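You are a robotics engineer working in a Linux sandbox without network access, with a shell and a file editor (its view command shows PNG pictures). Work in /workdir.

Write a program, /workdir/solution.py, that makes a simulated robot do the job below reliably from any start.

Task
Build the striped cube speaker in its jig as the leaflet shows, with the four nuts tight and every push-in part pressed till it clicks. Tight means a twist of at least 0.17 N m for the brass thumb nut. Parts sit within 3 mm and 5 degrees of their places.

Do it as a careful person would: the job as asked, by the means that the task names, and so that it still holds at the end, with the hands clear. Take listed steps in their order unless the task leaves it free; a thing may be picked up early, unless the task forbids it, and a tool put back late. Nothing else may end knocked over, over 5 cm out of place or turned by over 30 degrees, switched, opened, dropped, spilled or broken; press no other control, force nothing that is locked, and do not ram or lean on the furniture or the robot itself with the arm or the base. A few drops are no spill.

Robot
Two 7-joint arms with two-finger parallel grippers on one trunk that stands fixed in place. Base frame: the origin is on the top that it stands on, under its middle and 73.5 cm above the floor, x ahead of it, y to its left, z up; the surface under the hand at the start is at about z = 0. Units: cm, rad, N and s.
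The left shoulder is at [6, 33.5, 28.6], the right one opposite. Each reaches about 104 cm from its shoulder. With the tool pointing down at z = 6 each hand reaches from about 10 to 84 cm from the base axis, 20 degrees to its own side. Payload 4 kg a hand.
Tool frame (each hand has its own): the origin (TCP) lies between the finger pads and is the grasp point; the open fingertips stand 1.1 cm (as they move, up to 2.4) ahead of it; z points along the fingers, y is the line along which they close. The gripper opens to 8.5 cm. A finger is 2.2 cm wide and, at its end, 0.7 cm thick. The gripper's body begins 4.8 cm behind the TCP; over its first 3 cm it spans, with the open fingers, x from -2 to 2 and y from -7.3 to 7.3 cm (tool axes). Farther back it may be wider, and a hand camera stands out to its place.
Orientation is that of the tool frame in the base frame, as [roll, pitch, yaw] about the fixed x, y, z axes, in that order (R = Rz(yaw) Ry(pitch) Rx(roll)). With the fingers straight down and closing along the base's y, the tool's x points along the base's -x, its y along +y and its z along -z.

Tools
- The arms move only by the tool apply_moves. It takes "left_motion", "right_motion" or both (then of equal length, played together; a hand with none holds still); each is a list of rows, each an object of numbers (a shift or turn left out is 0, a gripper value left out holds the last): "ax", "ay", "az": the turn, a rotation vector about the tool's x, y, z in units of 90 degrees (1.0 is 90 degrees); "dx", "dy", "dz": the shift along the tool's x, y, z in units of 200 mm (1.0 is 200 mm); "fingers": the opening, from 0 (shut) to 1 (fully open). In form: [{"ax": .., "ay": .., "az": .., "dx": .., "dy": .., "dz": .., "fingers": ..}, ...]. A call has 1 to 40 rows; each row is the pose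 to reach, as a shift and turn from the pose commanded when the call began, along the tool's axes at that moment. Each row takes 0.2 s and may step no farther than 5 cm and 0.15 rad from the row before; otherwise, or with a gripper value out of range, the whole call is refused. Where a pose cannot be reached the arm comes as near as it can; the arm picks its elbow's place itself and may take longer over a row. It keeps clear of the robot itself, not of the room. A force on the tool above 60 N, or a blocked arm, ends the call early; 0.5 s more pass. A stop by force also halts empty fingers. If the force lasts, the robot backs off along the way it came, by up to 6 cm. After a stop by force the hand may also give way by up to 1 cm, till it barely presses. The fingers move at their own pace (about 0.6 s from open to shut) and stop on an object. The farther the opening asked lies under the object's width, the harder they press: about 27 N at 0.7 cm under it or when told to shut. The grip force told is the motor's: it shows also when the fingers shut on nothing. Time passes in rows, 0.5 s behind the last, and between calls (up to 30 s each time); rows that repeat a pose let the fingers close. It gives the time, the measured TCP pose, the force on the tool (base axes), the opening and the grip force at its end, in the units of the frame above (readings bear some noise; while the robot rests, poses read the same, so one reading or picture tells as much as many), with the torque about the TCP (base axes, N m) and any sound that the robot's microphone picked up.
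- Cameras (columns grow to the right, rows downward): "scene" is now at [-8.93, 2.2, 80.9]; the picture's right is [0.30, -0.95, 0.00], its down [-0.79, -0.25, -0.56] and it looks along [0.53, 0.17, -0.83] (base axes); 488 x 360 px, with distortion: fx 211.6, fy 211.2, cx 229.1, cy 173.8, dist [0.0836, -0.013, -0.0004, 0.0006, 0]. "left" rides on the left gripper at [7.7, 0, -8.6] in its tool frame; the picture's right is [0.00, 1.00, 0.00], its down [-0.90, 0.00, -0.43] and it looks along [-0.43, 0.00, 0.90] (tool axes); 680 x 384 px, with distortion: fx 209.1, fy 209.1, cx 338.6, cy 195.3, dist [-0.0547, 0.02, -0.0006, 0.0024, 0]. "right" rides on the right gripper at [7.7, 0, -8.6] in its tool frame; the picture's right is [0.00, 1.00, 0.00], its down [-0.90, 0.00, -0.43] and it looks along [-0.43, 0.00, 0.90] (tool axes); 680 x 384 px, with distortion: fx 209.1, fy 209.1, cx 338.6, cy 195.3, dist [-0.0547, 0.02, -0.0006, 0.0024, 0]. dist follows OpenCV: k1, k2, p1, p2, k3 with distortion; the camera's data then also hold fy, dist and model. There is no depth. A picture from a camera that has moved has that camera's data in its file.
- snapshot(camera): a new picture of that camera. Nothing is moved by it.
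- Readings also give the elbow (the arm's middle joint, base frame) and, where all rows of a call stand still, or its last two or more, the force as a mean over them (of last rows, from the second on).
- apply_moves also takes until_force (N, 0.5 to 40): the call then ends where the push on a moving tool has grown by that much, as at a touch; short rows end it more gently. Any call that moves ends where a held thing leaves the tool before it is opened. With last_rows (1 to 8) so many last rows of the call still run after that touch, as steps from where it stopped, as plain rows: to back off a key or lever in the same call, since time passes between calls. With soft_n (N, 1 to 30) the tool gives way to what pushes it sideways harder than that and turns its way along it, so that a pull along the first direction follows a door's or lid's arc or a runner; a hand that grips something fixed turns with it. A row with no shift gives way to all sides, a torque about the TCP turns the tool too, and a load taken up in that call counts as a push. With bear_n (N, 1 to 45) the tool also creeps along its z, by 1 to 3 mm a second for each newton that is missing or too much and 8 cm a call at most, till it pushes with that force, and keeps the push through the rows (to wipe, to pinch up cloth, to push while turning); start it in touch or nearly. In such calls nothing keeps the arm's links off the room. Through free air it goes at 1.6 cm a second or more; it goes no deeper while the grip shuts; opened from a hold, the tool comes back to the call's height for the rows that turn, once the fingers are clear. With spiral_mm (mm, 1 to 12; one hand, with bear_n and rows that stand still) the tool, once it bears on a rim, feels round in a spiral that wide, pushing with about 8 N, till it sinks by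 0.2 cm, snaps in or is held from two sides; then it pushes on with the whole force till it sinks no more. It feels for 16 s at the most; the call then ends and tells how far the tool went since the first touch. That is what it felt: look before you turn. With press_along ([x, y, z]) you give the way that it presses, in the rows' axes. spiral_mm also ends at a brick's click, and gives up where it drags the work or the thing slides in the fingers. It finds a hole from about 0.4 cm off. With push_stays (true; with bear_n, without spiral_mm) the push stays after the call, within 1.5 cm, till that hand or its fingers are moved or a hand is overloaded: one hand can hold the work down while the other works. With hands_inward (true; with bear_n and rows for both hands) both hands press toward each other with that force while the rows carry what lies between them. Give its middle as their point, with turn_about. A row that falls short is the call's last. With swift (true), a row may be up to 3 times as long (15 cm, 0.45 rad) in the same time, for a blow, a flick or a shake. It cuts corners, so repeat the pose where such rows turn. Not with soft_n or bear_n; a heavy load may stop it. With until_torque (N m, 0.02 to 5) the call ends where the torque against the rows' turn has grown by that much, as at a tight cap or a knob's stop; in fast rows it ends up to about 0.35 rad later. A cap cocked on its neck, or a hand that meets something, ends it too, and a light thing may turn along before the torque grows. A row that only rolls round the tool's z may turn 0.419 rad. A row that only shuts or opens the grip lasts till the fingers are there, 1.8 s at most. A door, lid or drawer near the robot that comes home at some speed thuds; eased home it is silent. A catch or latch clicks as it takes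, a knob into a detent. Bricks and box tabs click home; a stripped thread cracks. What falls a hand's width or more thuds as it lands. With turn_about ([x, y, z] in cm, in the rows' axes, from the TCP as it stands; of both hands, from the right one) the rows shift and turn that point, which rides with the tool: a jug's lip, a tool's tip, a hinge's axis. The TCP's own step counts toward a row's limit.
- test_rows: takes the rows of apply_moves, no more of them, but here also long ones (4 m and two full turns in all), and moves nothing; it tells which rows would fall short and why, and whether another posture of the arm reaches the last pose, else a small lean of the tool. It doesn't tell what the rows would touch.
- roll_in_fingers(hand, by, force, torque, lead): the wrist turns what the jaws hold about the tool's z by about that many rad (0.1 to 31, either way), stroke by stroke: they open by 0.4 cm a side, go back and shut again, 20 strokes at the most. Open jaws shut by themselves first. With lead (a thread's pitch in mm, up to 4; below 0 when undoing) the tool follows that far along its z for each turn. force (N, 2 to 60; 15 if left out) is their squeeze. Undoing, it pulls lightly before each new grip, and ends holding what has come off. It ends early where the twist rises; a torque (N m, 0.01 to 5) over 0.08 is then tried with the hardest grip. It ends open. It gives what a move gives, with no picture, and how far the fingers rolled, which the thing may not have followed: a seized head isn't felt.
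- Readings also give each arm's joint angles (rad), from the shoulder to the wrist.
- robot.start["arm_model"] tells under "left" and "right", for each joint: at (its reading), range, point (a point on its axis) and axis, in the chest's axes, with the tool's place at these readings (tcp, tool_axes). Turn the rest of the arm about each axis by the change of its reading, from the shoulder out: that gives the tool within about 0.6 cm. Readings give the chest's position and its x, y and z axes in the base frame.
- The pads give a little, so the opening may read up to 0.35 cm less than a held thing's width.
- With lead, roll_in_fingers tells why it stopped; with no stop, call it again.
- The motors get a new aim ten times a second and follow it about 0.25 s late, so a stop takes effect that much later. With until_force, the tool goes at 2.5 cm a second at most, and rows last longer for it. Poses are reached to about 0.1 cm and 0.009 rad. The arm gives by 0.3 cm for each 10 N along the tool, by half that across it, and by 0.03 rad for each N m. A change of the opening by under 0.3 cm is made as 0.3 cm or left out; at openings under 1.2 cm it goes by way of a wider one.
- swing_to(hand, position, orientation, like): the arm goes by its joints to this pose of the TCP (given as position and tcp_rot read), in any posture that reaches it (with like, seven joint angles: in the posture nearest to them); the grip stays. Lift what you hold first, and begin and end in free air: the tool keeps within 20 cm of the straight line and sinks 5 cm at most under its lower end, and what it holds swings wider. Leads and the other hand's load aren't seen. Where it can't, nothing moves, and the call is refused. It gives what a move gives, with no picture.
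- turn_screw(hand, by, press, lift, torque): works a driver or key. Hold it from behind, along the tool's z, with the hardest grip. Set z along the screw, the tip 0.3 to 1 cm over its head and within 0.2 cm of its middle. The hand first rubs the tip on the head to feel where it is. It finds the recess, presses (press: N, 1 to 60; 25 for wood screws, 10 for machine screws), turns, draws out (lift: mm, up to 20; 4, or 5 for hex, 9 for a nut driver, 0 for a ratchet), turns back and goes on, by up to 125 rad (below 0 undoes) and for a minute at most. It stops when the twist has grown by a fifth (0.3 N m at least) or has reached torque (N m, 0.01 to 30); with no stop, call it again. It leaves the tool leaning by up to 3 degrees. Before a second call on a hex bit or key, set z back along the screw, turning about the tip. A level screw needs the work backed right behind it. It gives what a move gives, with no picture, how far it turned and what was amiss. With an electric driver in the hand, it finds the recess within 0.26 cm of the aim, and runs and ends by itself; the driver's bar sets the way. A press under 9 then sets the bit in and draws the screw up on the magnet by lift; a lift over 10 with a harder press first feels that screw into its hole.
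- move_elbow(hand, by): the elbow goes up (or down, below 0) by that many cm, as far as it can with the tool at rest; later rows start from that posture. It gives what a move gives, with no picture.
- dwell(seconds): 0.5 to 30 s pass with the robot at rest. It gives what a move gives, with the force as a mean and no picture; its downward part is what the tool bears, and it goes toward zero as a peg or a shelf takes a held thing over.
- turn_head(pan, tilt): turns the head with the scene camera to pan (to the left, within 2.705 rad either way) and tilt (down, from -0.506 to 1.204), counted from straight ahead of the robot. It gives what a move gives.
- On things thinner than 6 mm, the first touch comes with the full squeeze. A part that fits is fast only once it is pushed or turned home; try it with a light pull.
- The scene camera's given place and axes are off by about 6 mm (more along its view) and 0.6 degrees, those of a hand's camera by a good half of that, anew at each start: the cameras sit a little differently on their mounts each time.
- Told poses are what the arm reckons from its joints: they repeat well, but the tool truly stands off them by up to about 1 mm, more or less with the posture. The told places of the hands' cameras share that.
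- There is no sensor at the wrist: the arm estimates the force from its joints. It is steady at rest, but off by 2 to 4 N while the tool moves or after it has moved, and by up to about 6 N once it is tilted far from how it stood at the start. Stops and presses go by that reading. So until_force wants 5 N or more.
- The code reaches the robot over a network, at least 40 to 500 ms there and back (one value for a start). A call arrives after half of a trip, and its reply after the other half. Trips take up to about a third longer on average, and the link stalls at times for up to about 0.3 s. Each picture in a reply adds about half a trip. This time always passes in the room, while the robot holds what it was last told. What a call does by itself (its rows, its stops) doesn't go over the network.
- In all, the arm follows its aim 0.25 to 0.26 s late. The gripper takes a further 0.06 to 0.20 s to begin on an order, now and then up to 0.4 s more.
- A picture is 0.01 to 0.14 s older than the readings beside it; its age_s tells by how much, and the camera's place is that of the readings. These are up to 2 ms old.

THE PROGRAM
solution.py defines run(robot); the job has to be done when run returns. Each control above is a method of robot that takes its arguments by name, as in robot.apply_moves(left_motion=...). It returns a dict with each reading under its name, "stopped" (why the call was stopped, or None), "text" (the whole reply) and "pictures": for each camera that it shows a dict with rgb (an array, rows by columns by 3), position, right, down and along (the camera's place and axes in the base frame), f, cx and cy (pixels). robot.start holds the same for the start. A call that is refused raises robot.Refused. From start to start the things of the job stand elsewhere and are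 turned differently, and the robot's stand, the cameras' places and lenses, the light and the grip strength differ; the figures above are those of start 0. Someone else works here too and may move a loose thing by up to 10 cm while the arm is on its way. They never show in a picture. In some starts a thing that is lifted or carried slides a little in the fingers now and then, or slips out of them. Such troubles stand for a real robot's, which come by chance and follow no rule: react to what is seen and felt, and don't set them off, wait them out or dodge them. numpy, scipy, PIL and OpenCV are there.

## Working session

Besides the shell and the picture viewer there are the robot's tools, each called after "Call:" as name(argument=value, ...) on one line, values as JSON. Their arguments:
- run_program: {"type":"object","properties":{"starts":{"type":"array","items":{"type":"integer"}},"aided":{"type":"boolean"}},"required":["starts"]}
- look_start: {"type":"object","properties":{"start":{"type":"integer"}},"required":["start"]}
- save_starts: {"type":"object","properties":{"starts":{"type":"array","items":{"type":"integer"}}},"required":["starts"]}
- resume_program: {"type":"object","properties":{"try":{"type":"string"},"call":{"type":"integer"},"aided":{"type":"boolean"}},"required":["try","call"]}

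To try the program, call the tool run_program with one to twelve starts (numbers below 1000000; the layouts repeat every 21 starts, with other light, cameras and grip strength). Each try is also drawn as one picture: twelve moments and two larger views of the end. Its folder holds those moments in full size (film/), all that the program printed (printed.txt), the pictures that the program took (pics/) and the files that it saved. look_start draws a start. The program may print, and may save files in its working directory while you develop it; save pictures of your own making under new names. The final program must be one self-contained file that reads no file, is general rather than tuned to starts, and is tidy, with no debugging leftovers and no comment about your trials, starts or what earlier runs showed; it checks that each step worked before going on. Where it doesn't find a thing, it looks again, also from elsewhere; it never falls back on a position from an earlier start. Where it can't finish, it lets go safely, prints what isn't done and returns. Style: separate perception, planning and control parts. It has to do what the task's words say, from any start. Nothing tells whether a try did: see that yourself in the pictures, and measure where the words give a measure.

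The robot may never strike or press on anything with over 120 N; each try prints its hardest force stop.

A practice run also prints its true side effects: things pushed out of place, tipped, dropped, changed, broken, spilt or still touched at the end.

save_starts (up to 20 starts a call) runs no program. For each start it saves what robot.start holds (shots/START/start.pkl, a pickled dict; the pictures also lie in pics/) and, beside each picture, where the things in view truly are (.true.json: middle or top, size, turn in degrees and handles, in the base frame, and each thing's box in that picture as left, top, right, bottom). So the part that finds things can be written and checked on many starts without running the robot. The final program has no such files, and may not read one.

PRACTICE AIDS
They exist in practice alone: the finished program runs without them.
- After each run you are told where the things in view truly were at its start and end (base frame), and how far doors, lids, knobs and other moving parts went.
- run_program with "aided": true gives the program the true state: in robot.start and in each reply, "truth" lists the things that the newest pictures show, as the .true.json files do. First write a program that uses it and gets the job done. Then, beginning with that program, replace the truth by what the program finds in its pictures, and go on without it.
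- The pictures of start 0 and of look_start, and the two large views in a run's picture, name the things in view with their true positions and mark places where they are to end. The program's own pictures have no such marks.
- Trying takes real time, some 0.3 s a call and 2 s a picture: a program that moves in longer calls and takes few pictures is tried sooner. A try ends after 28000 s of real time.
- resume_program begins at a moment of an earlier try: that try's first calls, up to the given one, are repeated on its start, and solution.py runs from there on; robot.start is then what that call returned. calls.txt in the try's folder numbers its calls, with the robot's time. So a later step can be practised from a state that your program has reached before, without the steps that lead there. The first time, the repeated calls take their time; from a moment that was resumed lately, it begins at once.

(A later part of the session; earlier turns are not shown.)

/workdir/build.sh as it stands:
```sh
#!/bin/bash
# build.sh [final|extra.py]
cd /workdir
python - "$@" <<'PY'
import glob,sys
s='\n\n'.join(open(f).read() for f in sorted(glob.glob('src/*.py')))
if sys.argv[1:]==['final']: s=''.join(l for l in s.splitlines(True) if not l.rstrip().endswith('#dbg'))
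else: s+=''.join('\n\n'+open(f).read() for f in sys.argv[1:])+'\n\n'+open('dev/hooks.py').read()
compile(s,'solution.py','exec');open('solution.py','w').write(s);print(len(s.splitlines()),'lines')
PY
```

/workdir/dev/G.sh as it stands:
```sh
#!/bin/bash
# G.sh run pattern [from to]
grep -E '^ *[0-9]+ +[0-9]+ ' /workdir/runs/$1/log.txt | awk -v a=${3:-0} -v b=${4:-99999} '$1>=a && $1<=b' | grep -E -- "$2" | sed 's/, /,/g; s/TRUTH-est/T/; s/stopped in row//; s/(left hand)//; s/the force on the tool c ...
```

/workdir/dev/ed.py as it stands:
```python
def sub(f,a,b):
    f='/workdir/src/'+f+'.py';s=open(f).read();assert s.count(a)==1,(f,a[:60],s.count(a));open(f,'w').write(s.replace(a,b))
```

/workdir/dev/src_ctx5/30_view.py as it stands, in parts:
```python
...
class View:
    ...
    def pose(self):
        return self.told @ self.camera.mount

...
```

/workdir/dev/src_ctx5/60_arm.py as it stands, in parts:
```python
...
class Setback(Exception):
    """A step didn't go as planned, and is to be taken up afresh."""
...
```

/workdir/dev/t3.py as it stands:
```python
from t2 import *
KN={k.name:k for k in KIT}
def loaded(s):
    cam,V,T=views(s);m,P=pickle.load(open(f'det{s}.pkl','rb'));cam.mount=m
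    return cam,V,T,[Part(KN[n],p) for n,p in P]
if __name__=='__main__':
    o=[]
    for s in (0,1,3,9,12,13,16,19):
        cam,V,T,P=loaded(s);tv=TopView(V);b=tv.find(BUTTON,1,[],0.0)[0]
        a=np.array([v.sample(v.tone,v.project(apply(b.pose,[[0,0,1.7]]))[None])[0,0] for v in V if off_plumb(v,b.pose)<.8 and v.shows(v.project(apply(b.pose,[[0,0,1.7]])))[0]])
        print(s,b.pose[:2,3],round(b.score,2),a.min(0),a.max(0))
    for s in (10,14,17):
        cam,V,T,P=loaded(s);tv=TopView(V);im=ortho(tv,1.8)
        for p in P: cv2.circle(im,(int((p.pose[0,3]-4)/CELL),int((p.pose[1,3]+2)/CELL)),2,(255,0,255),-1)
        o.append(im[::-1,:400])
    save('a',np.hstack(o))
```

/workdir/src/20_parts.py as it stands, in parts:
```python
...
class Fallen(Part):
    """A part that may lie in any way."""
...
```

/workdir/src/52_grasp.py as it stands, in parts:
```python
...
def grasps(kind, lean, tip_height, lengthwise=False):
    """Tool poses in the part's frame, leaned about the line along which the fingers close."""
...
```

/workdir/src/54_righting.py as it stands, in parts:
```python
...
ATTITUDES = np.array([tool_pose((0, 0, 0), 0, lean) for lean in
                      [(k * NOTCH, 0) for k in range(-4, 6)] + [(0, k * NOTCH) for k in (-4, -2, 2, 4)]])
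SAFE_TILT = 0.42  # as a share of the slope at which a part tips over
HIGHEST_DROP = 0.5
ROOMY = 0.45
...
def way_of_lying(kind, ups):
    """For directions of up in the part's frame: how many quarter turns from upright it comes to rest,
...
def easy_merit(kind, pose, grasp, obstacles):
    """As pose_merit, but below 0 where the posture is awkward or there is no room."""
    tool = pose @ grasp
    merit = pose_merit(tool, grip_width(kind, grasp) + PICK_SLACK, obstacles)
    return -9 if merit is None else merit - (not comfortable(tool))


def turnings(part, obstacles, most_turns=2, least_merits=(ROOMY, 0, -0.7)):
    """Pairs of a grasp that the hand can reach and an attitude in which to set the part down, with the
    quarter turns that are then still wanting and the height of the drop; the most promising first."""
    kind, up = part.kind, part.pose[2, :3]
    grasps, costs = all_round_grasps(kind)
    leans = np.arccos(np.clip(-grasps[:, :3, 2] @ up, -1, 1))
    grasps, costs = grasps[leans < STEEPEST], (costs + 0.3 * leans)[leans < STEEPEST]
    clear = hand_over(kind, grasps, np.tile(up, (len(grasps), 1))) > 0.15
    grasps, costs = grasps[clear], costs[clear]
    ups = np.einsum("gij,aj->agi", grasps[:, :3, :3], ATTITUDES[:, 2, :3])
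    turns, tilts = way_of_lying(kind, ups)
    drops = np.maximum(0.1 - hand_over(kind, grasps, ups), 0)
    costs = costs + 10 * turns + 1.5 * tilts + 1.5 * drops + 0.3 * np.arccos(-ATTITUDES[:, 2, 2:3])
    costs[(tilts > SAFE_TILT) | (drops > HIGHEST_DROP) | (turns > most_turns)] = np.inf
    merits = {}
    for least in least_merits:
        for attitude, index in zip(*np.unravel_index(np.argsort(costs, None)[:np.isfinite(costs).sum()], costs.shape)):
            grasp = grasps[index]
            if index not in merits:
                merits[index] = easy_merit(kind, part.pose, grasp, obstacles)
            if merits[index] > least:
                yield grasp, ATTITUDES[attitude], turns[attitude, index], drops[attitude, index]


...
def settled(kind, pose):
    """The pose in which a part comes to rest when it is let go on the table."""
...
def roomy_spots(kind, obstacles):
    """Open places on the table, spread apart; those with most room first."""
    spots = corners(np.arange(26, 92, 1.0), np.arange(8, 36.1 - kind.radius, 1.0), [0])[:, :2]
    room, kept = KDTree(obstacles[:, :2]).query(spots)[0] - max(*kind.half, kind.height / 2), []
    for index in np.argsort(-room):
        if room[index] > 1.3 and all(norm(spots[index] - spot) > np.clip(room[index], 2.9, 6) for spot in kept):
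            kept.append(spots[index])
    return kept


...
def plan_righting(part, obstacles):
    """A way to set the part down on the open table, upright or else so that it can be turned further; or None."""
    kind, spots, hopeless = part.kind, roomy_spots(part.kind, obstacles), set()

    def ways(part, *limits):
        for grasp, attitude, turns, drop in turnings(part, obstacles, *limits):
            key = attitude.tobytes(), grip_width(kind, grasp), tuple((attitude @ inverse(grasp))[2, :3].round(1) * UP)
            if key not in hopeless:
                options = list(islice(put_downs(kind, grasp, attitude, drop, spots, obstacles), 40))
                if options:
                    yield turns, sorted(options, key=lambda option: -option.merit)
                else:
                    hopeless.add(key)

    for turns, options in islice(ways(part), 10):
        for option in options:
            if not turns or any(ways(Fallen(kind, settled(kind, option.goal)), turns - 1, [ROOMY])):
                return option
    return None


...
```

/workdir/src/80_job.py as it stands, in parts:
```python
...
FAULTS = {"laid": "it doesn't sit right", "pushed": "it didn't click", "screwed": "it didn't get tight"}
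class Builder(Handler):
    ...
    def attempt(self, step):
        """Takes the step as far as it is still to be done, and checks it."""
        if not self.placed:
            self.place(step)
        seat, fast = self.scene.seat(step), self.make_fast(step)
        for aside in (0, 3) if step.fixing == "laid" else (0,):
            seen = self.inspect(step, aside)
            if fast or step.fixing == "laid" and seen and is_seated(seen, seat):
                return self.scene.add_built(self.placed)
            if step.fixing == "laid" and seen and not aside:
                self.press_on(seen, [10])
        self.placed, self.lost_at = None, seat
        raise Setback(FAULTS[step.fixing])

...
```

```bash
cd /workdir/dev && python - <<'E'
from ed import sub
sub('80_job','''        self.placed, self.lost_at = None, seat
        raise Setback(FAULTS''','''        if not (seen and step.fixing == "screwed"):
            self.placed, self.lost_at = None, seat
        raise Setback(FAULTS''')
sub('54_righting','''def turnings(part, obstacles, most_turns=2, least_merits=(ROOMY, 0, -0.7)):
    """Pairs of a grasp that the hand can reach and an attitude in which to set the part down, with the
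    quarter turns that are then still wanting and the height of the drop; the most promising first."""''','''def turnings(part, obstacles, demands):
    """Pairs of a grasp that the hand can reach and an attitude in which to set the part down, with the
    quarter turns that are then still wanting and the height of the drop; the most promising first.
    demands: pairs of the most turns that may be left and the least merit of the grasp, to be tried in order."""''')
sub('54_righting','''    costs[(tilts > SAFE_TILT) | (drops > HIGHEST_DROP) | (turns > most_turns)] = np.inf
    merits = {}
    for least in least_merits:
        for attitude, index in zip(*np.unravel_index(np.argsort(costs, None)[:np.isfinite(costs).sum()], costs.shape)):
            grasp = grasps[index]
            if index not in merits:
                merits[index] = easy_merit(kind, part.pose, grasp, obstacles)
            if merits[index] > least:
                yield grasp, ATTITUDES[attitude], turns[attitude, index], drops[attitude, index]
''','''    safe = np.argwhere((tilts <= SAFE_TILT) & (drops <= HIGHEST_DROP))
    safe, merits = safe[np.argsort(costs[tuple(safe.T)])], {}
    for most_turns, least in demands:
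        for attitude, index in safe[turns[tuple(safe.T)] <= most_turns]:
            if index not in merits:
                merits[index] = easy_merit(kind, part.pose, grasps[index], obstacles)
            if merits[index] > least:
                yield grasps[index], ATTITUDES[attitude], turns[attitude, index], drops[attitude, index]
''')
sub('54_righting','''    def ways(part, *limits):
        for grasp, attitude, turns, drop in turnings(part, obstacles, *limits):''','''    def ways(part, demands):
        for grasp, attitude, turns, drop in turnings(part, obstacles, demands):''')
sub('54_righting','''    for turns, options in islice(ways(part), 10):
        for option in options:
            if not turns or any(ways(Fallen(kind, settled(kind, option.goal)), turns - 1, [ROOMY])):
                return option
    return None
''','''    fewer = max(way_of_lying(kind, part.pose[2, :3])[0] - 1, 0)
    for turns, options in islice(ways(part, [(fewer, ROOMY), (fewer, 0.2), (2, ROOMY), (2, 0), (2, -0.7)]), 12):
        for option in options:
            if not turns or any(ways(Fallen(kind, settled(kind, option.goal)), [(turns - 1, ROOMY)])):
                return option
    return None
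''')
sub('54_righting','np.arange(8, 36.1 - kind.radius, 1.0)','np.arange(8, min(34.1, 36.1 - kind.radius), 1.0)')
E
(python p3.py 0 30 > o1.txt &  python p3.py 30 30 > o2.txt; wait); cat o1.txt o2.txt | cut -c1-150 | awk '{n=gsub(/\[[0-9]+>/,"&"); if (n>2 || /NONE/ || /^ok/ || (n==2 && $0 !~ / 3.1 /)) print}'
```

```text
1 thumb nu 1.6 [35. 31.] gap 1.7 [11>0 t1 r0.00 d0.0 w1.4 1s] [16>45 t0 r0.39 d0.0 w2.4 0s]
2 tweeter 1.6 [45.  9.] gap 2.5 [23>23 t1 r0.00 d0.0 w1.9 0s] [23>45 t0 r0.31 d-0.0 w1.9 0s]
8 button 1.6 [49. 29.] gap 4.1 [0>0 t1 r0.00 d0.0 w1.6 0s] [23>45 t0 r0.34 d0.1 w1.6 0s]
10 knob 3.1 [46. 15.] gap 2.5 [23>23 t2 r0.00 d0.0 w2.0 1s] [56>34 t1 r0.00 d0.0 w2.0 0s] [23>45 t0 r0.33 d-0.0 w2.0 0s]
11 battery 1.6 [47. 24.] gap 0.5 [0>0 t1 r0.00 d0.0 w5.0 0s] [34>45 t0 r0.24 d0.2 w5.0 0s]
16 thumb nu 1.6 [46. 24.] gap 3.9 [0>0 t1 r0.00 d0.0 w1.4 0s] [11>45 t0 r0.39 d0.0 w2.4 0s]
17 knob 3.1 [59. 11.] gap 1.1 [23>23 t2 r0.00 d0.0 w2.0 1s] [56>34 t1 r0.00 d0.0 w2.0 1s] [23>45 t0 r0.33 d-0.0 w2.0 0s]
18 tweeter 1.6 [39. 20.] gap 9.0 [0>0 t1 r0.00 d0.0 w1.9 0s] [23>45 t0 r0.31 d-0.0 w1.9 0s]
20 tweeter 1.6 [44. 24.] gap 5.1 [11>11 t1 r0.00 d0.0 w1.9 0s] [23>45 t0 r0.31 d-0.0 w1.9 0s]
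22 knob 1.6 [44. 12.] gap 4.7 [23>23 t1 r0.00 d0.0 w2.0 1s] [56>34 t0 r0.00 d0.0 w2.0 0s]
ok 30 of 30
30 battery 1.6 [42. 25.] gap 2.8 [0>0 t1 r0.00 d0.0 w5.0 0s] [45>45 t0 r0.00 d0.0 w5.0 0s]
36 cone dri 1.6 [66. 23.] gap 6.1 [0>0 t1 r0.00 d0.0 w5.6 1s] [23>56 t0 r0.13 d-0.0 w5.6 0s]
38 felt dam 1.6 [35. 21.] gap 0.9 [11>11 t1 r0.00 d0.0 w2.7 1s] [34>45 t0 r0.29 d0.0 w2.7 0s]
43 thumb nu 1.6 [52. 18.] gap 0.7 [11>0 t1 r0.00 d0.0 w1.4 1s] [16>45 t0 r0.39 d0.0 w2.4 0s]
44 button 1.6 [58. 21.] gap 1.9 [34>34 t1 r0.00 d0.0 w1.6 0s] [34>34 t0 r0.34 d0.0 w1.6 0s]
48 battery 1.6 [44. 23.] gap 1.9 [0>0 t1 r0.00 d0.0 w5.0 0s] [45>34 t0 r0.24 d0.0 w5.0 0s]
49 amplifie 1.6 [39. 24.] gap 0.8 [0>0 t1 r0.00 d0.0 w4.4 0s] [34>45 t0 r0.22 d0.1 w4.4 0s]
53 knob 1.6 [40. 22.] gap 9.0 [0>0 t1 r0.00 d0.0 w2.0 0s] [23>45 t0 r0.33 d0.0 w2.0 0s]
59 knob 1.6 [35. 32.] gap 9.0 [11>0 t1 r0.00 d0.0 w1.6 0s] [25>45 t0 r0.33 d0.0 w2.0 0s]
ok 30 of 30
```

```bash
cd /workdir && cat > dev/e_cfg.py <<'E'
DROP_ATTEMPTS, DROP_MIN_Z, DROP_LAST = 6, 3.0, 30
DROP_CHANCE = lambda i, step: 0.95 if i in (9, 11, 12, 15, 16, 17, 18, 19) else 0.5 if i < 4 else 0.0
E
./build.sh dev/e_cfg.py dev/e_drop.py
```

```text
2272 lines
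```

Call:
run_program(starts=[44,46,48], aided=true)

```text
start 44: the program ran to its end; ended at 4158 s after 1673 calls; force stops 0; side effects: none; picture: runs/022_start44/film.png
truly, at the start (base frame, cm): felt damper middle [26.1, 25.2, 2.0], turned 178.0 degrees; birch ring middle [92.1, 26.8, 1.0], turned 176.0 degrees; walnut ring middle [75.6, 28.5, 1.0], turned 152.0 degrees; birch ring middle [74.0, 10.9, 1.0], turned -178.0 degrees; walnut ring middle [95.7, 11.7, 1.0], turned 178.0 degrees; birch driver board middle [38.2, 12.5, 0.8], turned -171.0 degrees; white cone driver middle [61.3, 26.8, 1.8], turned -154.0 degrees; walnut front plate middle [18.3, 12.0, 1.0], turned 175.0 degrees; battery pack middle [45.2, 25.4, 1.1], turned 163.0 degrees; amplifier module middle [36.5, 23.6, 1.1], turned 175.0 degrees; port tube middle [30.3, 23.8, 2.4], turned 174.0 degrees; brass thumb nut middle [47.8, 33.8, 0.7], turned 175.0 degrees; brass thumb nut middle [40.6, 32.7, 0.7], turned 156.0 degrees; brass thumb nut middle [35.3, 33.2, 0.7], turned 179.0 degrees; brass thumb nut middle [28.1, 32.3, 0.7], turned -177.0 degrees; copper dome tweeter middle [21.6, 25.9, 0.9], turned 164.0 degrees
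truly, at the end (base frame, cm): birch ring middle [56.8, 11.6, 6.8], turned 177.0 degrees; walnut ring middle [56.7, 11.4, 4.9], turned 177.0 degrees; birch ring middle [56.7, 11.3, 3.0], turned 177.0 degrees; walnut ring middle [56.8, 11.6, 8.7], turned 177.0 degrees; birch driver board middle [56.9, 11.8, 10.4], turned 177.0 degrees; walnut front plate middle [56.9, 12.0, 12.2], turned 177.0 degrees; brass thumb nut middle [61.8, 16.3, 12.7], turned -124.0 degrees; brass thumb nut middle [52.6, 16.8, 12.8], turned -37.0 degrees; brass thumb nut middle [52.1, 7.6, 13.5], turned -17.0 degrees; brass thumb nut middle [61.3, 7.2, 13.4], turned -15.0 degrees; copper dome tweeter middle [32.4, 19.3, 0.9], turned 145.0 degrees; aluminium knob middle [52.3, 12.3, 13.3], turned -175.0 degrees; aluminium knob middle [61.5, 11.8, 13.2], turned -111.0 degrees; power button middle [57.1, 16.6, 12.7], turned -29.0 degrees; round grille middle [56.9, 12.0, 12.7], turned 130.0 degrees; walnut speaker back middle [56.9, 11.6, 6.9], turned 177.0 degrees
failed ['tweeter']

start 46: the program ran to its end; ended at 4792 s after 1835 calls; force stops 0; side effects: none; picture: runs/022_start46/film.png
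truly, at the start (base frame, cm): felt damper middle [37.6, 34.5, 2.0], turned 160.0 degrees; birch ring middle [91.9, 26.7, 1.0], turned -170.0 degrees; walnut ring middle [75.6, 30.2, 1.0], turned -179.0 degrees; birch ring middle [73.7, 9.6, 1.0], turned -169.0 degrees; walnut ring middle [94.7, 10.5, 1.0], turned 174.0 degrees; birch driver board middle [39.1, 10.3, 0.8], turned -170.0 degrees; white cone driver middle [61.9, 25.0, 1.8], turned 155.0 degrees; walnut front plate middle [22.7, 12.3, 1.0], turned -179.0 degrees; battery pack middle [42.8, 23.2, 1.1], turned 163.0 degrees; amplifier module middle [37.9, 23.2, 1.1], turned 176.0 degrees; port tube middle [33.2, 20.3, 2.4], turned 165.0 degrees; brass thumb nut middle [44.4, 34.2, 0.7], turned 172.0 degrees; brass thumb nut middle [41.2, 29.0, 0.7], turned -163.0 degrees; brass thumb nut middle [33.6, 28.7, 0.7], turned -169.0 degrees; brass thumb nut middle [29.3, 36.0, 0.7], turned -162.0 degrees; copper dome tweeter middle [24.6, 36.7, 0.9], turned -177.0 degrees
truly, at the end (base frame, cm): felt damper middle [40.2, 10.9, 1.4], turned 50.0 degrees; birch ring middle [57.0, 12.0, 6.3], turned 180.0 degrees; walnut ring middle [57.1, 12.0, 4.4], turned 180.0 degrees; birch ring middle [57.0, 12.0, 2.5], turned 180.0 degrees; walnut ring middle [57.0, 12.0, 8.2], turned 180.0 degrees; birch driver board middle [57.0, 12.0, 10.0], turned 180.0 degrees; walnut front plate middle [57.0, 12.0, 11.8], turned 180.0 degrees; port tube middle [32.5, 29.8, 0.9], turned -89.0 degrees; brass thumb nut middle [61.7, 16.6, 12.7], turned 81.0 degrees; brass thumb nut middle [52.5, 16.6, 12.7], turned -132.0 degrees; brass thumb nut middle [52.5, 7.4, 12.7], turned 61.0 degrees; brass thumb nut middle [61.7,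 7.4, 12.7], turned 13.0 degrees; copper dome tweeter middle [57.0, 7.5, 12.6], turned 171.0 degrees; aluminium knob middle [52.4, 12.0, 12.8], turned -163.0 degrees; aluminium knob middle [42.1, 12.9, 1.0], turned 9.0 degrees; power button middle [57.0, 16.6, 12.6], turned -124.0 degrees
failed ['felt damper', 'port tube', 'knob', 'tweeter']

start 48: the program ran to its end; ended at 3839 s after 1660 calls; force stops 0; side effects: none; picture: runs/022_start48/film.png
truly, at the start (base frame, cm): felt damper middle [27.1, 25.3, 2.0], turned 176.0 degrees; birch ring middle [91.3, 30.7, 1.0], turned -176.0 degrees; walnut ring middle [75.5, 29.4, 1.0], turned 170.0 degrees; birch ring middle [73.7, 12.0, 1.0], turned -172.0 degrees; walnut ring middle [90.7, 11.4, 1.0], turned 176.0 degrees; birch driver board middle [40.6, 11.0, 0.8], turned 165.0 degrees; white cone driver middle [62.6, 24.9, 1.8], turned 152.0 degrees; walnut front plate middle [23.0, 12.4, 1.0], turned 168.0 degrees; battery pack middle [44.0, 25.1, 1.1], turned 171.0 degrees; amplifier module middle [39.7, 25.7, 1.1], turned -171.0 degrees; port tube middle [35.4, 24.5, 2.4], turned 172.0 degrees; brass thumb nut middle [44.5, 33.5, 0.7], turned 178.0 degrees; brass thumb nut middle [38.2, 34.9, 0.7], turned -179.0 degrees; brass thumb nut middle [33.2, 29.2, 0.7], turned -156.0 degrees; brass thumb nut middle [27.5, 29.7, 0.7], turned -173.0 degrees; copper dome tweeter middle [21.4, 22.5, 0.9], turned -179.0 degrees
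truly, at the end (base frame, cm): birch ring middle [57.0, 11.9, 6.3], turned 180.0 degrees; walnut ring middle [57.0, 12.0, 4.4], turned 180.0 degrees; birch ring middle [57.0, 12.0, 2.5], turned 180.0 degrees; walnut ring middle [57.0, 12.0, 8.2], turned 180.0 degrees; birch driver board middle [57.0, 11.9, 10.0], turned 180.0 degrees; white cone driver middle [56.9, 12.0, 9.8], turned 60.0 degrees; walnut front plate middle [57.0, 12.0, 11.8], turned 180.0 degrees; brass thumb nut middle [61.7, 16.6, 12.7], turned -154.0 degrees; brass thumb nut middle [52.5, 16.6, 12.7], turned 62.0 degrees; brass thumb nut middle [52.4, 7.4, 12.7], turned -62.0 degrees; copper dome tweeter middle [57.0, 7.5, 12.5], turned 119.0 degrees; aluminium knob middle [61.6, 12.0, 12.8], turned -153.0 degrees; aluminium knob middle [52.4, 12.0, 12.8], turned -163.0 degrees; power button middle [57.0, 16.6, 12.6], turned -8.0 degrees; round grille middle [61.0, 30.8, 2.9], turned -115.0 degrees; leaflet middle [36.3, -8.7, 13.3], turned 177.0 degrees
 line 1755, in travel
    self.unwind()
    ~~~~~~~~~~~^^
  File "solution.py", line 1747, in unwind
    for way in route(self.arm.pose, OUTSTRETCHED, self.arm.opening, self.scene.obstacles()):
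               ~~~~~^^^^^^^^^^^^^^^^^^^^^^^^^^^^^^^^^^^^^^^^^^^^^^^^^^^^^^^^^^^^^^^^^^^^^^^
  File "solution.py", line 1218, in route
    stations, best_saving = [high(0)], 1.5
                             ^^^^
UnboundLocalError: cannot access local variable 'high' where it is not associated with a value
```

```bash
cd /workdir; W=150 dev/G.sh 022_start44 'DROP|made out|SETBACK|FAILED|staging|gone|UNW|press' | sed 's/row [0-9]* [0-9]* //; s/ v \[[^]]*\] jig \[[^]]*\]//; s/yaw [-0-9.]* //' | cut -d' ' -f1,2,4- | head -120
```

```text
 41 DROP amplifier at [54.41,12.05,6.62] [([54.4,12.0,2.2],'tilt',0)]
 41 SETBACK it slipped out of the fingers
 58 made out amplifier [54.41,12.04,2.34] tilt 1 fill 0.795 ev 119.618 agree 0.783 T [-0.01,-0.04,-0.14] tilt 0
 63 press 15 -0.024 ['','']
 64 press 25 -0.094 ['','','snap']
 94 staging felt damper [26.1,25.18,0.0] 0 -> [36.0,24.5,0.0] 0 2.852
 113 SETBACK a move ended 0.1 cm short; 3 : the held thing left the tool
 114 SETBACK a move ended 0.5 cm short; 2 : the held thing left the tool
 115 SETBACK a move ended 0.3 cm short; 2 : the held thing left the tool
 132 made out felt damper [36.11,24.67,2.0] tilt 0 fill 0.580 ev 205.608 agree 0.924 T [-0.01,0.03,-0.0] tilt 0
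 140 SETBACK a move ended 0.1 cm short; 3 : the held thing left the tool
 156 DROP felt damper at [40.28,22.88,4.03] [([36.2,24.6,2.0],'tilt',0)]
 156 SETBACK it slipped out of the fingers
 171 made out felt damper [36.25,24.61,2.0] tilt 180 fill 0.614 ev 205.281 agree 0.909 T [-0.05,-0.01,-0.0] tilt 0
 246 staging birch ring [92.15,26.87,0.0] 0 -> [82.0,27.5,0.0] 0 2.342
 280 staging walnut ring [95.77,11.87,-0.0] 0 -> [82.0,21.5,0.0] 0 2.126
 340 DROP cone driver at [61.44,26.88,6.18] [([61.3,26.8,1.8],'tilt',0)]
 340 SETBACK it slipped out of the fingers
 355 made out cone driver [61.37,26.89,1.8] tilt 0 fill 0.747 ev 223.237 agree 0.861 T [-0.07,-0.09,0.0] tilt 0
 404 DROP thumb nut at [48.67,23.55,15.2] [([52.0,26.8,0.7],'tilt',180),([47.8,33.8,0.7],'tilt
 404 SETBACK it slipped out of the fingers
 420 made out thumb nut [52.01,26.8,0.7] tilt 180 fill 0.557 ev 156.500 agree 0.787 T [-0.01,-0.0,0.0] tilt 180
 420 staging grille [52.05,25.74,-0.0] 0 -> [44.0,26.0,0.0] 0 1.422
 423 gone [('grille',[52.0,25.7])] 0.351 0.746
 423 SETBACK it isn't where it was
 424 staging thumb nut [52.01,26.8,1.4] 180 -> [73.0,33.69,1.43] 101 0.558
 452 made out thumb nut [73.16,33.31,1.18] tilt 90 fill 0.940 ev 115.054 agree 0.803 T [0.04,-0.11,0.02] tilt 90
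 452 staging thumb nut [73.17,34.01,1.18] 90 -> [41.12,24.07,0.13] 11 0.677
 480 made out thumb nut [41.18,24.1,0.7] tilt 0 fill 0.901 ev 153.717 agree 0.846 T [0.02,0.0,-0.0] tilt 0
 549 DROP thumb nut at [57.91,22.93,15.2] [([56.3,27.4,0.7],'tilt',180),([52.3,16.6,12.6],'tilt
 549 SETBACK it slipped out of the fingers
 565 made out thumb nut [56.35,27.48,0.7] tilt 180 fill 0.552 ev 155.913 agree 0.789 T [-0.05,-0.08,0.0] tilt 180
 565 staging grille [57.11,28.22,-0.0] 0 -> [62.0,32.0,0.0] 0 1.464
 568 gone [('grille',[57.1,28.2])] 0.302 0.651
 568 SETBACK it isn't where it was
 569 staging thumb nut [56.35,27.48,1.4] 180 -> [73.0,31.69,1.43] 101 0.556
 596 made out thumb nut [74.0,31.14,1.18] tilt 90 fill 0.936 ev 138.686 agree 0.774 T [-0.0,-0.04,0.02] tilt 90
 596 staging thumb nut [74.01,31.84,1.18] 90 -> [41.14,24.0,0.13] 11 0.656
 624 made out thumb nut [41.16,23.96,0.7] tilt 0 fill 0.899 ev 152.104 agree 0.858 T [-0.06,0.04,0.0] tilt 0
 733 staging thumb nut [28.06,32.31,0.0] 0 -> [34.0,27.5,0.0] 0 2.881
 855 DROP button at [57.0,16.69,13.59] []
 855 SETBACK it slipped out of the fingers
 871 made out button [56.97,17.67,12.89] tilt 37 fill 0.791 ev 57.612 agree 0.832 
 871 staging button [57.0,17.28,12.37] 37 -> [39.0,30.0,0.1] 0 0.718
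 898 made out button [39.11,29.97,0.63] tilt 0 fill 0.809 ev 83.748 agree 0.877 
 920 staging knob [23.59,32.62,0.0] 0 -> [34.0,27.5,0.0] 0 2.663
 943 DROP knob at [42.32,22.13,6.96] []
 943 SETBACK it slipped out of the fingers
 958 made out knob [43.76,20.34,0.8] tilt 0 fill 0.879 ev 104.927 agree 0.881 
 979 staging knob [10.75,21.36,0.0] 0 -> [24.0,11.0,0.0] 0 2.272
1003 2467 knob at [60.6,11.6,15.09] []
1003 2467 it slipped out of the fingers
1019 2502 out knob [52.71,4.73,12.57] tilt 127 fill 0.391 ev -0.010 agree 0.414 
1029 2531 out knob [55.94,2.95,12.11] tilt 52 fill 0.444 ev -14.461 agree 0.337 
1039 2560 out knob [57.87,11.33,13.45] tilt 124 fill 0.429 ev 21.585 agree 0.516 
1076 2660 out knob [72.89,1.8,1.0] tilt 90 fill 0.375 ev -21.177 agree 0.314 
1086 2689 out knob [31.87,11.07,18.14] tilt 82 fill 0.348 ev -16.355 agree 0.351 
1097 2719 out knob [61.37,12.1,14.28] tilt 0 fill 0.292 ev -8.238 agree 0.292 
1097 2719 it wasn't found
1111 2754 out knob [52.66,4.87,0.8] tilt 180 fill 0.352 ev -9.594 agree 0.423 
1121 2783 out knob [56.11,2.95,12.31] tilt 51 fill 0.441 ev -16.626 agree 0.291 
1131 2812 out knob [57.86,11.32,13.47] tilt 56 fill 0.424 ev 25.511 agree 0.588 
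1168 2911 out knob [64.3,4.69,18.15] tilt 18 fill 0.328 ev -3.944 agree 0.442 
1178 2940 out knob [61.67,12.4,14.11] tilt 0 fill 0.368 ev -20.481 agree 0.333 
1189 2971 out knob [48.01,2.8,17.76] tilt 20 fill 0.447 ev 2.517 agree 0.444 
1189 2971 it wasn't found
1204 3010 out knob [52.63,4.94,0.8] tilt 0 fill 0.387 ev -9.530 agree 0.392 
1215 3041 out knob [64.06,3.93,1.0] tilt 90 fill 0.324 ev 6.255 agree 0.476 
1226 3072 out knob [57.8,11.36,12.76] tilt 14 fill 0.431 ev 26.272 agree 0.515 
1264 3174 out knob [68.01,9.66,18.3] tilt 83 fill 0.337 ev -6.708 agree 0.431 
1274 3202 out knob [30.18,9.63,18.18] tilt 99 fill 0.356 ev -21.509 agree 0.308 
1290 3244 a move ended 6.8 cm short; out of reach
1305 3281 out knob [52.57,4.96,0.8] tilt 0 fill 0.374 ev -7.188 agree 0.408 
1316 3312 out knob [64.17,5.41,0.8] tilt 0 fill 0.303 ev 2.662 agree 0.446 
1327 3342 out knob [57.77,11.26,12.63] tilt 10 fill 0.427 ev 35.523 agree 0.565 
1327 3342 knob [57.67,11.36,11.84] 10 -> [37.0,34.0,0.0] 0 0.735
1351 3396 out knob [37.27,34.12,0.77] tilt 0 fill 0.871 ev 101.866 agree 0.858 
1373 3439 tweeter [21.64,25.9,0.0] 0 -> [32.0,21.5,0.0] 0 2.692
1395 3472 tweeter at [39.75,17.45,5.48] [([32.4,19.3,0.9],'tilt',0)]
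1395 3472 it slipped out of the fingers
1418 3534 out tweeter [31.61,2.71,6.87] tilt 173 fill 0.305 ev -9.963 agree 0.304 T [0.77,16.6,-5.77] tilt 0
1429 3565 out tweeter [51.99,5.34,0.7] tilt 0 fill 0.338 ev 0.117 agree 0.392 T [-19.59,13.96,0.0] tilt 0
1439 3594 out tweeter [48.0,12.35,5.64] tilt 148 fill 0.040 ev -8.399 agree 0.321 T [-15.49,6.95,-4.57] tilt 0
1478 3697 out tweeter [52.28,7.08,12.69] tilt 0 fill 0.499 ev 41.791 agree 0.567 T [-19.88,12.22,-11.99] tilt 0
1481 3709 something lies in the way of the fingers
1484 3714 something lies in the way of the fingers
1494 3732 the fingers didn't close on it
1508 3762 out tweeter [52.81,7.39,12.75] tilt 0 fill 0.489 ev 16.717 agree 0.555 T [-20.41,11.91,-12.05] tilt 0
1518 3791 out tweeter [52.84,7.38,12.72] tilt 0 fill 0.524 ev 38.485 agree 0.550 T [-20.44,11.92,-12.02] tilt 0
1525 3806 the fingers didn't close on it
1539 3835 out tweeter [52.83,7.4,12.71] tilt 0 fill 0.539 ev 40.097 agree 0.571 T [-20.43,11.9,-12.01] tilt 0
1547 3852 a move ended 0.9 cm short; 3 : the held thing left the tool
1547 3852 tweeter a move ended 0.9 cm short; 3 : the held thing left the tool
1561 3874 grille at [57.75,16.33,15.79] []
1561 3874 it slipped out of the fingers
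1576 3909 out grille [54.2,24.83,0.6] tilt 0 fill 0.855 ev 120.891 agree 0.745 
1590 3954 it didn't find its way into its seat
1609 3999 it didn't find its way into its seat
1626 4043 it didn't find its way into its seat
1642 4085 it didn't find its way into its seat
1665 4140 15 0.521 ['','']
1666 4142 25 0.381 ['','','snap']
```

```bash
cd /workdir; F(){ W=170 dev/G.sh $1 'DROP|made out|SETBACK|FAILED|staging|gone|UNW|press' $2 $3 | sed 's/^ //; s/row [0-9]* [0-9]* //; s/ v \[[^]]*\] jig \[[^]]*\]//; s/yaw [-0-9.]* //; s/made out/mo/; s/SETBACK/SB/; s/\(\.[0-9]\)[0-9]*/\1/g' | cut -d' ' -f1,3- | grep -v 'slipped' | awk '{ if ($2=="mo") { for(i=1;i<=NF;i++) if ($i=="ev" && $(i+1)<15) next } print }' | cut -c1-120; }; declare -f F > dev/F.sh; F 022_start46; echo; F 022_start48
```

```text
60 DROP battery at [56.4,14.3,14.4] [([46.8,20.7,1.1],'tilt',0)]
76 mo battery [46.7,20.6,1.0] tilt 0 fill 0.9 ev 171.8 agree 0.7 T [0.0,0.1,0.0] tilt 0
97 press 15 0.1 ['','']
98 press 25 0.0 ['','','snap']
117 DROP felt damper at [57.0,14.1,8.5] [([56.9,11.4,3.0],'tilt',90)]
132 mo felt damper [56.8,11.2,2.9] tilt 90 fill 0.7 ev 96.7 agree 0.6 T [0.0,0.1,0.0] tilt 90
132 staging felt damper [56.8,9.2,2.9] 90 -> [64.0,32.2,1.3] 90 0.7
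137 SB the fingers met something on their way down
151 mo felt damper [56.8,11.2,3.0] tilt 90 fill 0.7 ev 134.5 agree 0.6 T [0.0,0.1,-0.0] tilt 90
151 staging felt damper [56.9,13.2,3.0] 90 -> [62.0,35.7,1.3] 90 0.7
156 SB the fingers met something on their way down
170 mo felt damper [56.8,11.2,3.0] tilt 90 fill 0.7 ev 138.2 agree 0.7 T [0.0,0.1,-0.0] tilt 90
170 staging felt damper [56.9,13.2,3.0] 90 -> [62.0,35.7,1.3] 90 0.7
175 SB the fingers met something on their way down
189 mo felt damper [56.8,11.2,3.0] tilt 90 fill 0.7 ev 136.5 agree 0.7 T [0.0,0.1,-0.0] tilt 90
189 staging felt damper [56.8,13.2,3.0] 90 -> [62.0,35.7,1.3] 90 0.7
194 SB the fingers met something on their way down
208 mo felt damper [56.8,11.2,3.0] tilt 90 fill 0.7 ev 142.8 agree 0.7 T [0.0,0.1,-0.0] tilt 90
208 staging felt damper [56.9,13.2,3.0] 90 -> [62.0,35.7,1.3] 90 0.7
213 SB the fingers met something on their way down
213 FAILED felt damper the fingers met something on their way down
217 SB the fingers met something on their way down
250 mo port tube [33.1,20.1,2.4] tilt 0 fill 0.5 ev 31.5 agree 0.5 T [0.0,0.1,-0.0] tilt 0
287 SB it wasn't found
316 mo port tube [33.1,20.1,2.4] tilt 0 fill 0.5 ev 31.6 agree 0.5 T [0.0,0.1,-0.0] tilt 0
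350 SB a move ended 2.9 cm short; out of reach
370 mo port tube [33.1,20.1,2.4] tilt 0 fill 0.1 ev 18.5 agree 0.5 T [0.0,0.1,-0.0] tilt 0
380 mo port tube [33.1,20.1,2.4] tilt 0 fill 0.5 ev 32.3 agree 0.5 T [0.0,0.1,-0.0] tilt 0
410 SB a move ended 4.2 cm short; out of reach
440 mo port tube [33.1,20.1,2.4] tilt 0 fill 0.5 ev 31.7 agree 0.5 T [0.0,0.1,-0.0] tilt 0
479 SB it wasn't found
508 mo port tube [33.1,20.1,2.4] tilt 0 fill 0.5 ev 36.1 agree 0.5 T [0.0,0.1,-0.0] tilt 0
513 SB the fingers met something on their way down
513 FAILED port tube the fingers met something on their way down
552 staging birch ring [92.0,26.5,0.0] 0 -> [82.0,26.0,0.0] 0 2.4
584 staging walnut ring [94.9,10.2,0.0] 0 -> [82.0,21.5,0.0] 0 2.1
687 DROP thumb nut at [47.4,23.2,13.0] [([43.1,24.3,0.7],'tilt',0),([44.4,34.2,0.7],'tilt',0)]
702 mo thumb nut [43.1,24.1,0.7] tilt 0 fill 0.9 ev 120.1 agree 0.7 T [-0.0,0.1,0.0] tilt 0
769 DROP thumb nut at [50.6,29.5,4.0] [([48.2,31.4,0.7],'tilt',0),([52.4,16.6,12.6],'tilt',0)]
785 mo thumb nut [48.2,31.2,0.7] tilt 0 fill 0.9 ev 127.0 agree 0.7 T [-0.0,0.1,0.0] tilt 0
846 SB a move ended 21.1 cm short; 8 : the held thing left the tool
862 mo thumb nut [39.6,24.3,0.7] tilt 0 fill 0.9 ev 118.3 agree 0.7 T [-0.0,0.1,0.0] tilt 0
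919 staging thumb nut [29.3,35.8,-0.0] 0 -> [36.0,33.5,0.0] 0 2.8
1037 DROP button at [57.4,27.7,15.0] []
1053 mo button [56.4,28.5,0.6] tilt 0 fill 0.9 ev 75.1 agree 0.8 
1073 staging knob [23.8,30.8,-0.0] 0 -> [34.0,27.5,0.0] 0 2.6
1102 staging knob [16.3,26.0,-0.0] 0 -> [30.0,17.0,0.0] 0 2.4
1127 DROP knob at [54.1,11.7,15.0] []
1201 mo knob [42.1,12.7,1.0] tilt 90 fill 0.7 ev 51.5 agree 0.6 
1201 staging knob [41.9,13.5,1.0] 90 -> [65.3,32.6,1.0] 90 0.7
1203 SB it isn't where it was
1217 mo knob [42.1,12.7,1.0] tilt 90 fill 0.7 ev 85.3 agree 0.7 
1217 staging knob [42.0,13.5,1.0] 90 -> [65.3,32.6,1.0] 90 0.7
1219 SB it isn't where it was
1233 mo knob [42.1,12.7,0.9] tilt 90 fill 0.7 ev 79.3 agree 0.7 
1233 staging knob [42.0,13.5,0.9] 90 -> [65.3,32.6,1.0] 90 0.7
1235 SB it isn't where it was
1250 mo knob [42.1,12.7,0.9] tilt 90 fill 0.7 ev 82.0 agree 0.7 
1250 staging knob [42.0,13.5,0.9] 90 -> [65.3,32.6,1.0] 90 0.7
1252 SB it isn't where it was
1266 mo knob [42.1,12.7,0.9] tilt 90 fill 0.7 ev 81.2 agree 0.7 
1266 staging knob [42.0,13.5,0.9] 90 -> [65.6,33.6,0.9] 90 0.7
1270 SB the fingers met something on their way down
1270 FAILED knob the fingers met something on their way down
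1270 staging tweeter [24.7,36.5,-0.0] 0 -> [36.0,33.5,0.0] 0 2.8
1293 DROP tweeter at [56.9,7.3,14.2] [([56.9,7.6,12.6],'tilt',0)]
1308 mo tweeter [42.1,12.7,1.1] tilt 94 fill 0.7 ev 32.5 agree 0.6 T [14.8,-5.4,11.4] tilt 0
1318 mo tweeter [56.9,7.4,12.4] tilt 4 fill 0.5 ev 33.4 agree 0.6 T [-0.0,0.0,-0.0] tilt 0
1355 mo tweeter [36.5,18.2,0.9] tilt 90 fill 0.8 ev 28.2 agree 0.6 T [20.2,-10.6,11.6] tilt 0
1367 mo tweeter [36.4,18.2,0.9] tilt 90 fill 0.8 ev 28.4 agree 0.5 T [20.2,-10.6,11.6] tilt 0
1379 mo tweeter [42.0,12.7,1.4] tilt 72 fill 0.7 ev 16.2 agree 0.5 T [15.0,-5.2,11.1] tilt 0
1384 SB the fingers met something on their way down
1398 mo tweeter [36.4,18.2,0.9] tilt 90 fill 0.8 ev 29.3 agree 0.5 T [20.2,-10.6,11.6] tilt 0
1410 mo tweeter [36.4,18.2,0.9] tilt 90 fill 0.8 ev 28.3 agree 0.5 T [20.2,-10.6,11.6] tilt 0
1450 mo tweeter [42.0,12.7,1.3] tilt 69 fill 0.7 ev 28.0 agree 0.5 T [15.0,-5.1,11.1] tilt 0
1460 mo tweeter [33.4,19.8,0.8] tilt 0 fill 0.4 ev 35.3 agree 0.5 T [23.4,-12.3,11.5] tilt 0
1465 SB the fingers met something on their way down
1480 mo tweeter [36.5,18.2,0.9] tilt 90 fill 0.8 ev 31.1 agree 0.5 T [20.2,-10.6,11.6] tilt 0
1492 mo tweeter [36.4,18.2,0.9] tilt 90 fill 0.8 ev 31.5 agree 0.6 T [20.2,-10.6,11.6] tilt 0
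1530 mo tweeter [42.1,12.6,0.9] tilt 90 fill 0.7 ev 27.0 agree 0.5 T [14.7,-4.9,11.6] tilt 0
1541 mo tweeter [33.4,19.8,0.9] tilt 0 fill 0.2 ev 18.0 agree 0.5 T [23.4,-12.3,11.4] tilt 0
1541 SB it wasn't found
1554 mo tweeter [33.4,19.8,0.9] tilt 90 fill 0.8 ev 37.0 agree 0.7 T [23.5,-12.4,11.6] tilt 0
1554 staging tweeter [34.1,19.5,0.9] 90 -> [66.6,33.3,0.9] 90 0.7
1580 mo tweeter [66.0,32.9,0.9] tilt 90 fill 0.8 ev 35.9 agree 0.5 T [-8.9,-25.3,11.6] tilt 0
1580 staging tweeter [66.6,33.3,0.9] 90 -> [31.2,30.0,0.3] 22 0.6
1607 mo tweeter [34.2,29.7,0.9] tilt 90 fill 0.8 ev 27.6 agree 0.5 T [22.4,-22.2,11.6] tilt 0
1618 mo tweeter [30.8,29.7,0.9] tilt 90 fill 0.8 ev 27.9 agree 0.5 T [26.2,-22.2,11.6] tilt 0
1658 mo tweeter [42.1,12.7,1.1] tilt 95 fill 0.7 ev 32.5 agree 0.6 T [14.8,-5.4,11.4] tilt 0
1669 mo tweeter [42.1,12.6,0.9] tilt 90 fill 0.7 ev 27.2 agree 0.6 T [14.6,-4.9,11.6] tilt 0
1669 SB it wasn't found
1684 mo tweeter [30.8,29.7,0.9] tilt 90 fill 0.8 ev 32.0 agree 0.5 T [26.2,-22.2,11.6] tilt 0
1696 mo tweeter [30.8,29.7,0.9] tilt 90 fill 0.8 ev 30.4 agree 0.6 T [26.2,-22.2,11.6] tilt 0
1735 mo tweeter [42.0,12.7,1.3] tilt 67 fill 0.7 ev 29.5 agree 0.5 T [15.0,-5.2,11.1] tilt 0
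1745 mo tweeter [30.8,29.6,0.9] tilt 22 fill 0.4 ev 25.0 agree 0.6 T [26.1,-22.1,11.4] tilt 0
1755 SB it wasn't found
1755 FAILED tweeter it wasn't found
1769 DROP grille at [56.9,11.8,12.7] []
1809 mo grille [56.9,11.9,12.5] tilt 3 fill 0.4 ev 71.5 agree 0.6 
1827 press 15 0.1 ['','']
1828 press 25 0.0 ['','','snap']

41 DROP amplifier at [44.4,22.1,4.0] [([40.7,25.1,1.1],'tilt',0)]
58 mo amplifier [40.7,25.0,1.2] tilt 2 fill 0.7 ev 102.3 agree 0.7 T [-0.0,0.0,-0.1] tilt 0
58 staging battery [43.9,25.0,0.0] 0 -> [58.0,32.0,0.0] 0 0.9
101 DROP battery at [59.8,20.2,14.4] [([49.5,11.3,1.9],'tilt',106)]
116 mo battery [49.5,11.2,1.9] tilt 107 fill 0.7 ev 141.6 agree 0.7 T [-0.0,0.0,-0.0] tilt 106
116 staging driver board [40.6,10.9,0.0] 0 -> [38.0,9.5,0.0] 0 1.5
128 staging battery [50.1,10.4,2.3] 107 -> [54.0,32.4,0.8] 90 0.7
155 mo battery [54.9,33.0,0.8] tilt 90 fill 0.9 ev 185.2 agree 0.6 T [0.0,0.1,0.0] tilt 90
155 staging battery [54.0,32.4,0.8] 90 -> [61.0,33.2,0.1] 11 0.5
184 mo battery [61.0,33.2,1.0] tilt 0 fill 0.9 ev 131.7 agree 0.6 T [-0.0,0.0,0.0] tilt 0
204 press 15 -0.0 ['','snap']
211 staging felt damper [27.0,25.2,0.0] 0 -> [40.0,27.5,0.0] 0 2.8
218 SB a move ended 0.1 cm short; 3 : the held thing left the tool
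233 mo felt damper [27.1,25.2,2.0] tilt 0 fill 0.7 ev 140.4 agree 0.6 T [0.0,0.0,-0.0] tilt 0
233 staging felt damper [27.1,25.2,0.0] 0 -> [40.0,27.5,0.0] 0 2.8
327 staging birch ring [91.3,30.6,0.0] 0 -> [82.0,29.0,0.0] 0 2.5
361 staging walnut ring [90.7,11.3,-0.0] 0 -> [80.0,14.0,0.0] 0 2.3
423 DROP cone driver at [62.4,24.3,14.6] [([60.8,25.8,1.8],'tilt',0)]
438 mo cone driver [60.8,25.7,1.8] tilt 0 fill 0.7 ev 173.7 agree 0.7 T [-0.0,0.0,-0.0] tilt 0
487 DROP thumb nut at [49.0,23.3,13.8] [([46.4,21.1,0.7],'tilt',180),([44.5,33.5,0.7],'tilt',0)]
502 mo thumb nut [46.3,21.0,0.7] tilt 180 fill 0.9 ev 134.4 agree 0.7 T [0.0,0.0,-0.0] tilt 180
502 staging thumb nut [46.3,21.0,1.4] 180 -> [72.0,33.3,1.4] 101 0.5
530 mo thumb nut [71.8,33.6,1.1] tilt 90 fill 0.9 ev 104.0 agree 0.6 T [0.0,0.0,0.0] tilt 90
530 staging thumb nut [71.8,32.9,1.1] 90 -> [55.1,34.2,0.2] 23 0.6
557 mo thumb nut [55.3,34.2,0.7] tilt 0 fill 0.8 ev 125.4 agree 0.7 T [-0.0,0.0,-0.0] tilt 0
629 DROP thumb nut at [57.3,22.3,15.2] [([57.1,22.9,0.7],'tilt',0),([52.4,16.6,12.6],'tilt',0)]
645 mo thumb nut [57.1,22.8,0.7] tilt 0 fill 0.9 ev 76.2 agree 0.5 T [0.0,0.1,-0.0] tilt 0
645 staging thumb nut [57.1,22.8,0.0] 0 -> [60.0,26.0,0.0] 0 2.6
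780 staging thumb nut [27.5,29.6,0.0] 0 -> [34.0,27.5,0.0] 0 2.8
903 DROP button at [55.5,20.7,15.1] []
918 mo button [52.2,25.1,2.1] tilt 90 fill 0.9 ev 57.5 agree 0.7 
918 staging button [52.8,24.9,2.1] 90 -> [66.3,32.4,0.8] 90 0.7
943 mo button [66.3,33.1,0.8] tilt 90 fill 0.8 ev 72.1 agree 0.6 
943 staging button [66.6,32.6,0.8] 90 -> [84.8,33.0,0.1] 11 0.6
970 mo button [85.0,33.0,0.6] tilt 0 fill 0.9 ev 66.9 agree 0.8 
970 staging button [85.0,33.0,0.0] 0 -> [76.0,33.5,0.0] 0 2.6
1005 staging knob [28.0,35.9,0.0] 0 -> [36.0,33.5,0.0] 0 2.9
1028 DROP knob at [46.8,23.0,15.1] []
1104 mo knob [37.2,34.3,0.8] tilt 0 fill 0.8 ev 96.3 agree 0.8 
1125 staging knob [16.5,24.3,0.0] 0 -> [26.0,12.5,0.0] 0 2.4
1148 DROP knob at [29.3,11.1,5.4] []
1172 mo knob [29.9,7.5,0.8] tilt 180 fill 0.9 ev 126.1 agree 0.8 
1172 staging knob [29.9,7.5,1.6] 180 -> [72.0,33.2,1.0] 90 0.5
1200 mo knob [72.1,33.8,1.0] tilt 90 fill 0.7 ev 51.7 agree 0.6 
1200 staging knob [72.1,33.0,1.0] 90 -> [34.3,34.0,0.3] 23 0.7
1202 SB it isn't where it was
1218 mo knob [72.1,33.8,1.0] tilt 90 fill 0.7 ev 58.3 agree 0.6 
1218 staging knob [72.1,33.0,1.0] 90 -> [34.3,34.0,0.3] 23 0.7
1220 SB it isn't where it was
1235 mo knob [72.1,33.8,1.0] tilt 90 fill 0.7 ev 54.4 agree 0.6 
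1235 staging knob [72.1,33.0,1.0] 90 -> [34.3,34.0,0.3] 23 0.7
1260 mo knob [34.5,33.8,0.8] tilt 0 fill 0.8 ev 93.2 agree 0.8 
1282 staging tweeter [21.4,22.6,0.0] 0 -> [30.0,17.0,0.0] 0 2.7
1306 DROP tweeter at [52.0,8.5,15.8] [([46.0,21.8,0.9],'tilt',0)]
1386 SB a move ended 4.6 cm short; out of reach
1495 SB a move ended 0.6 cm short; out of reach
1637 DROP grille at [56.7,13.1,15.8] []
1659 SB a move ended 1.8 cm short; out of reach
```

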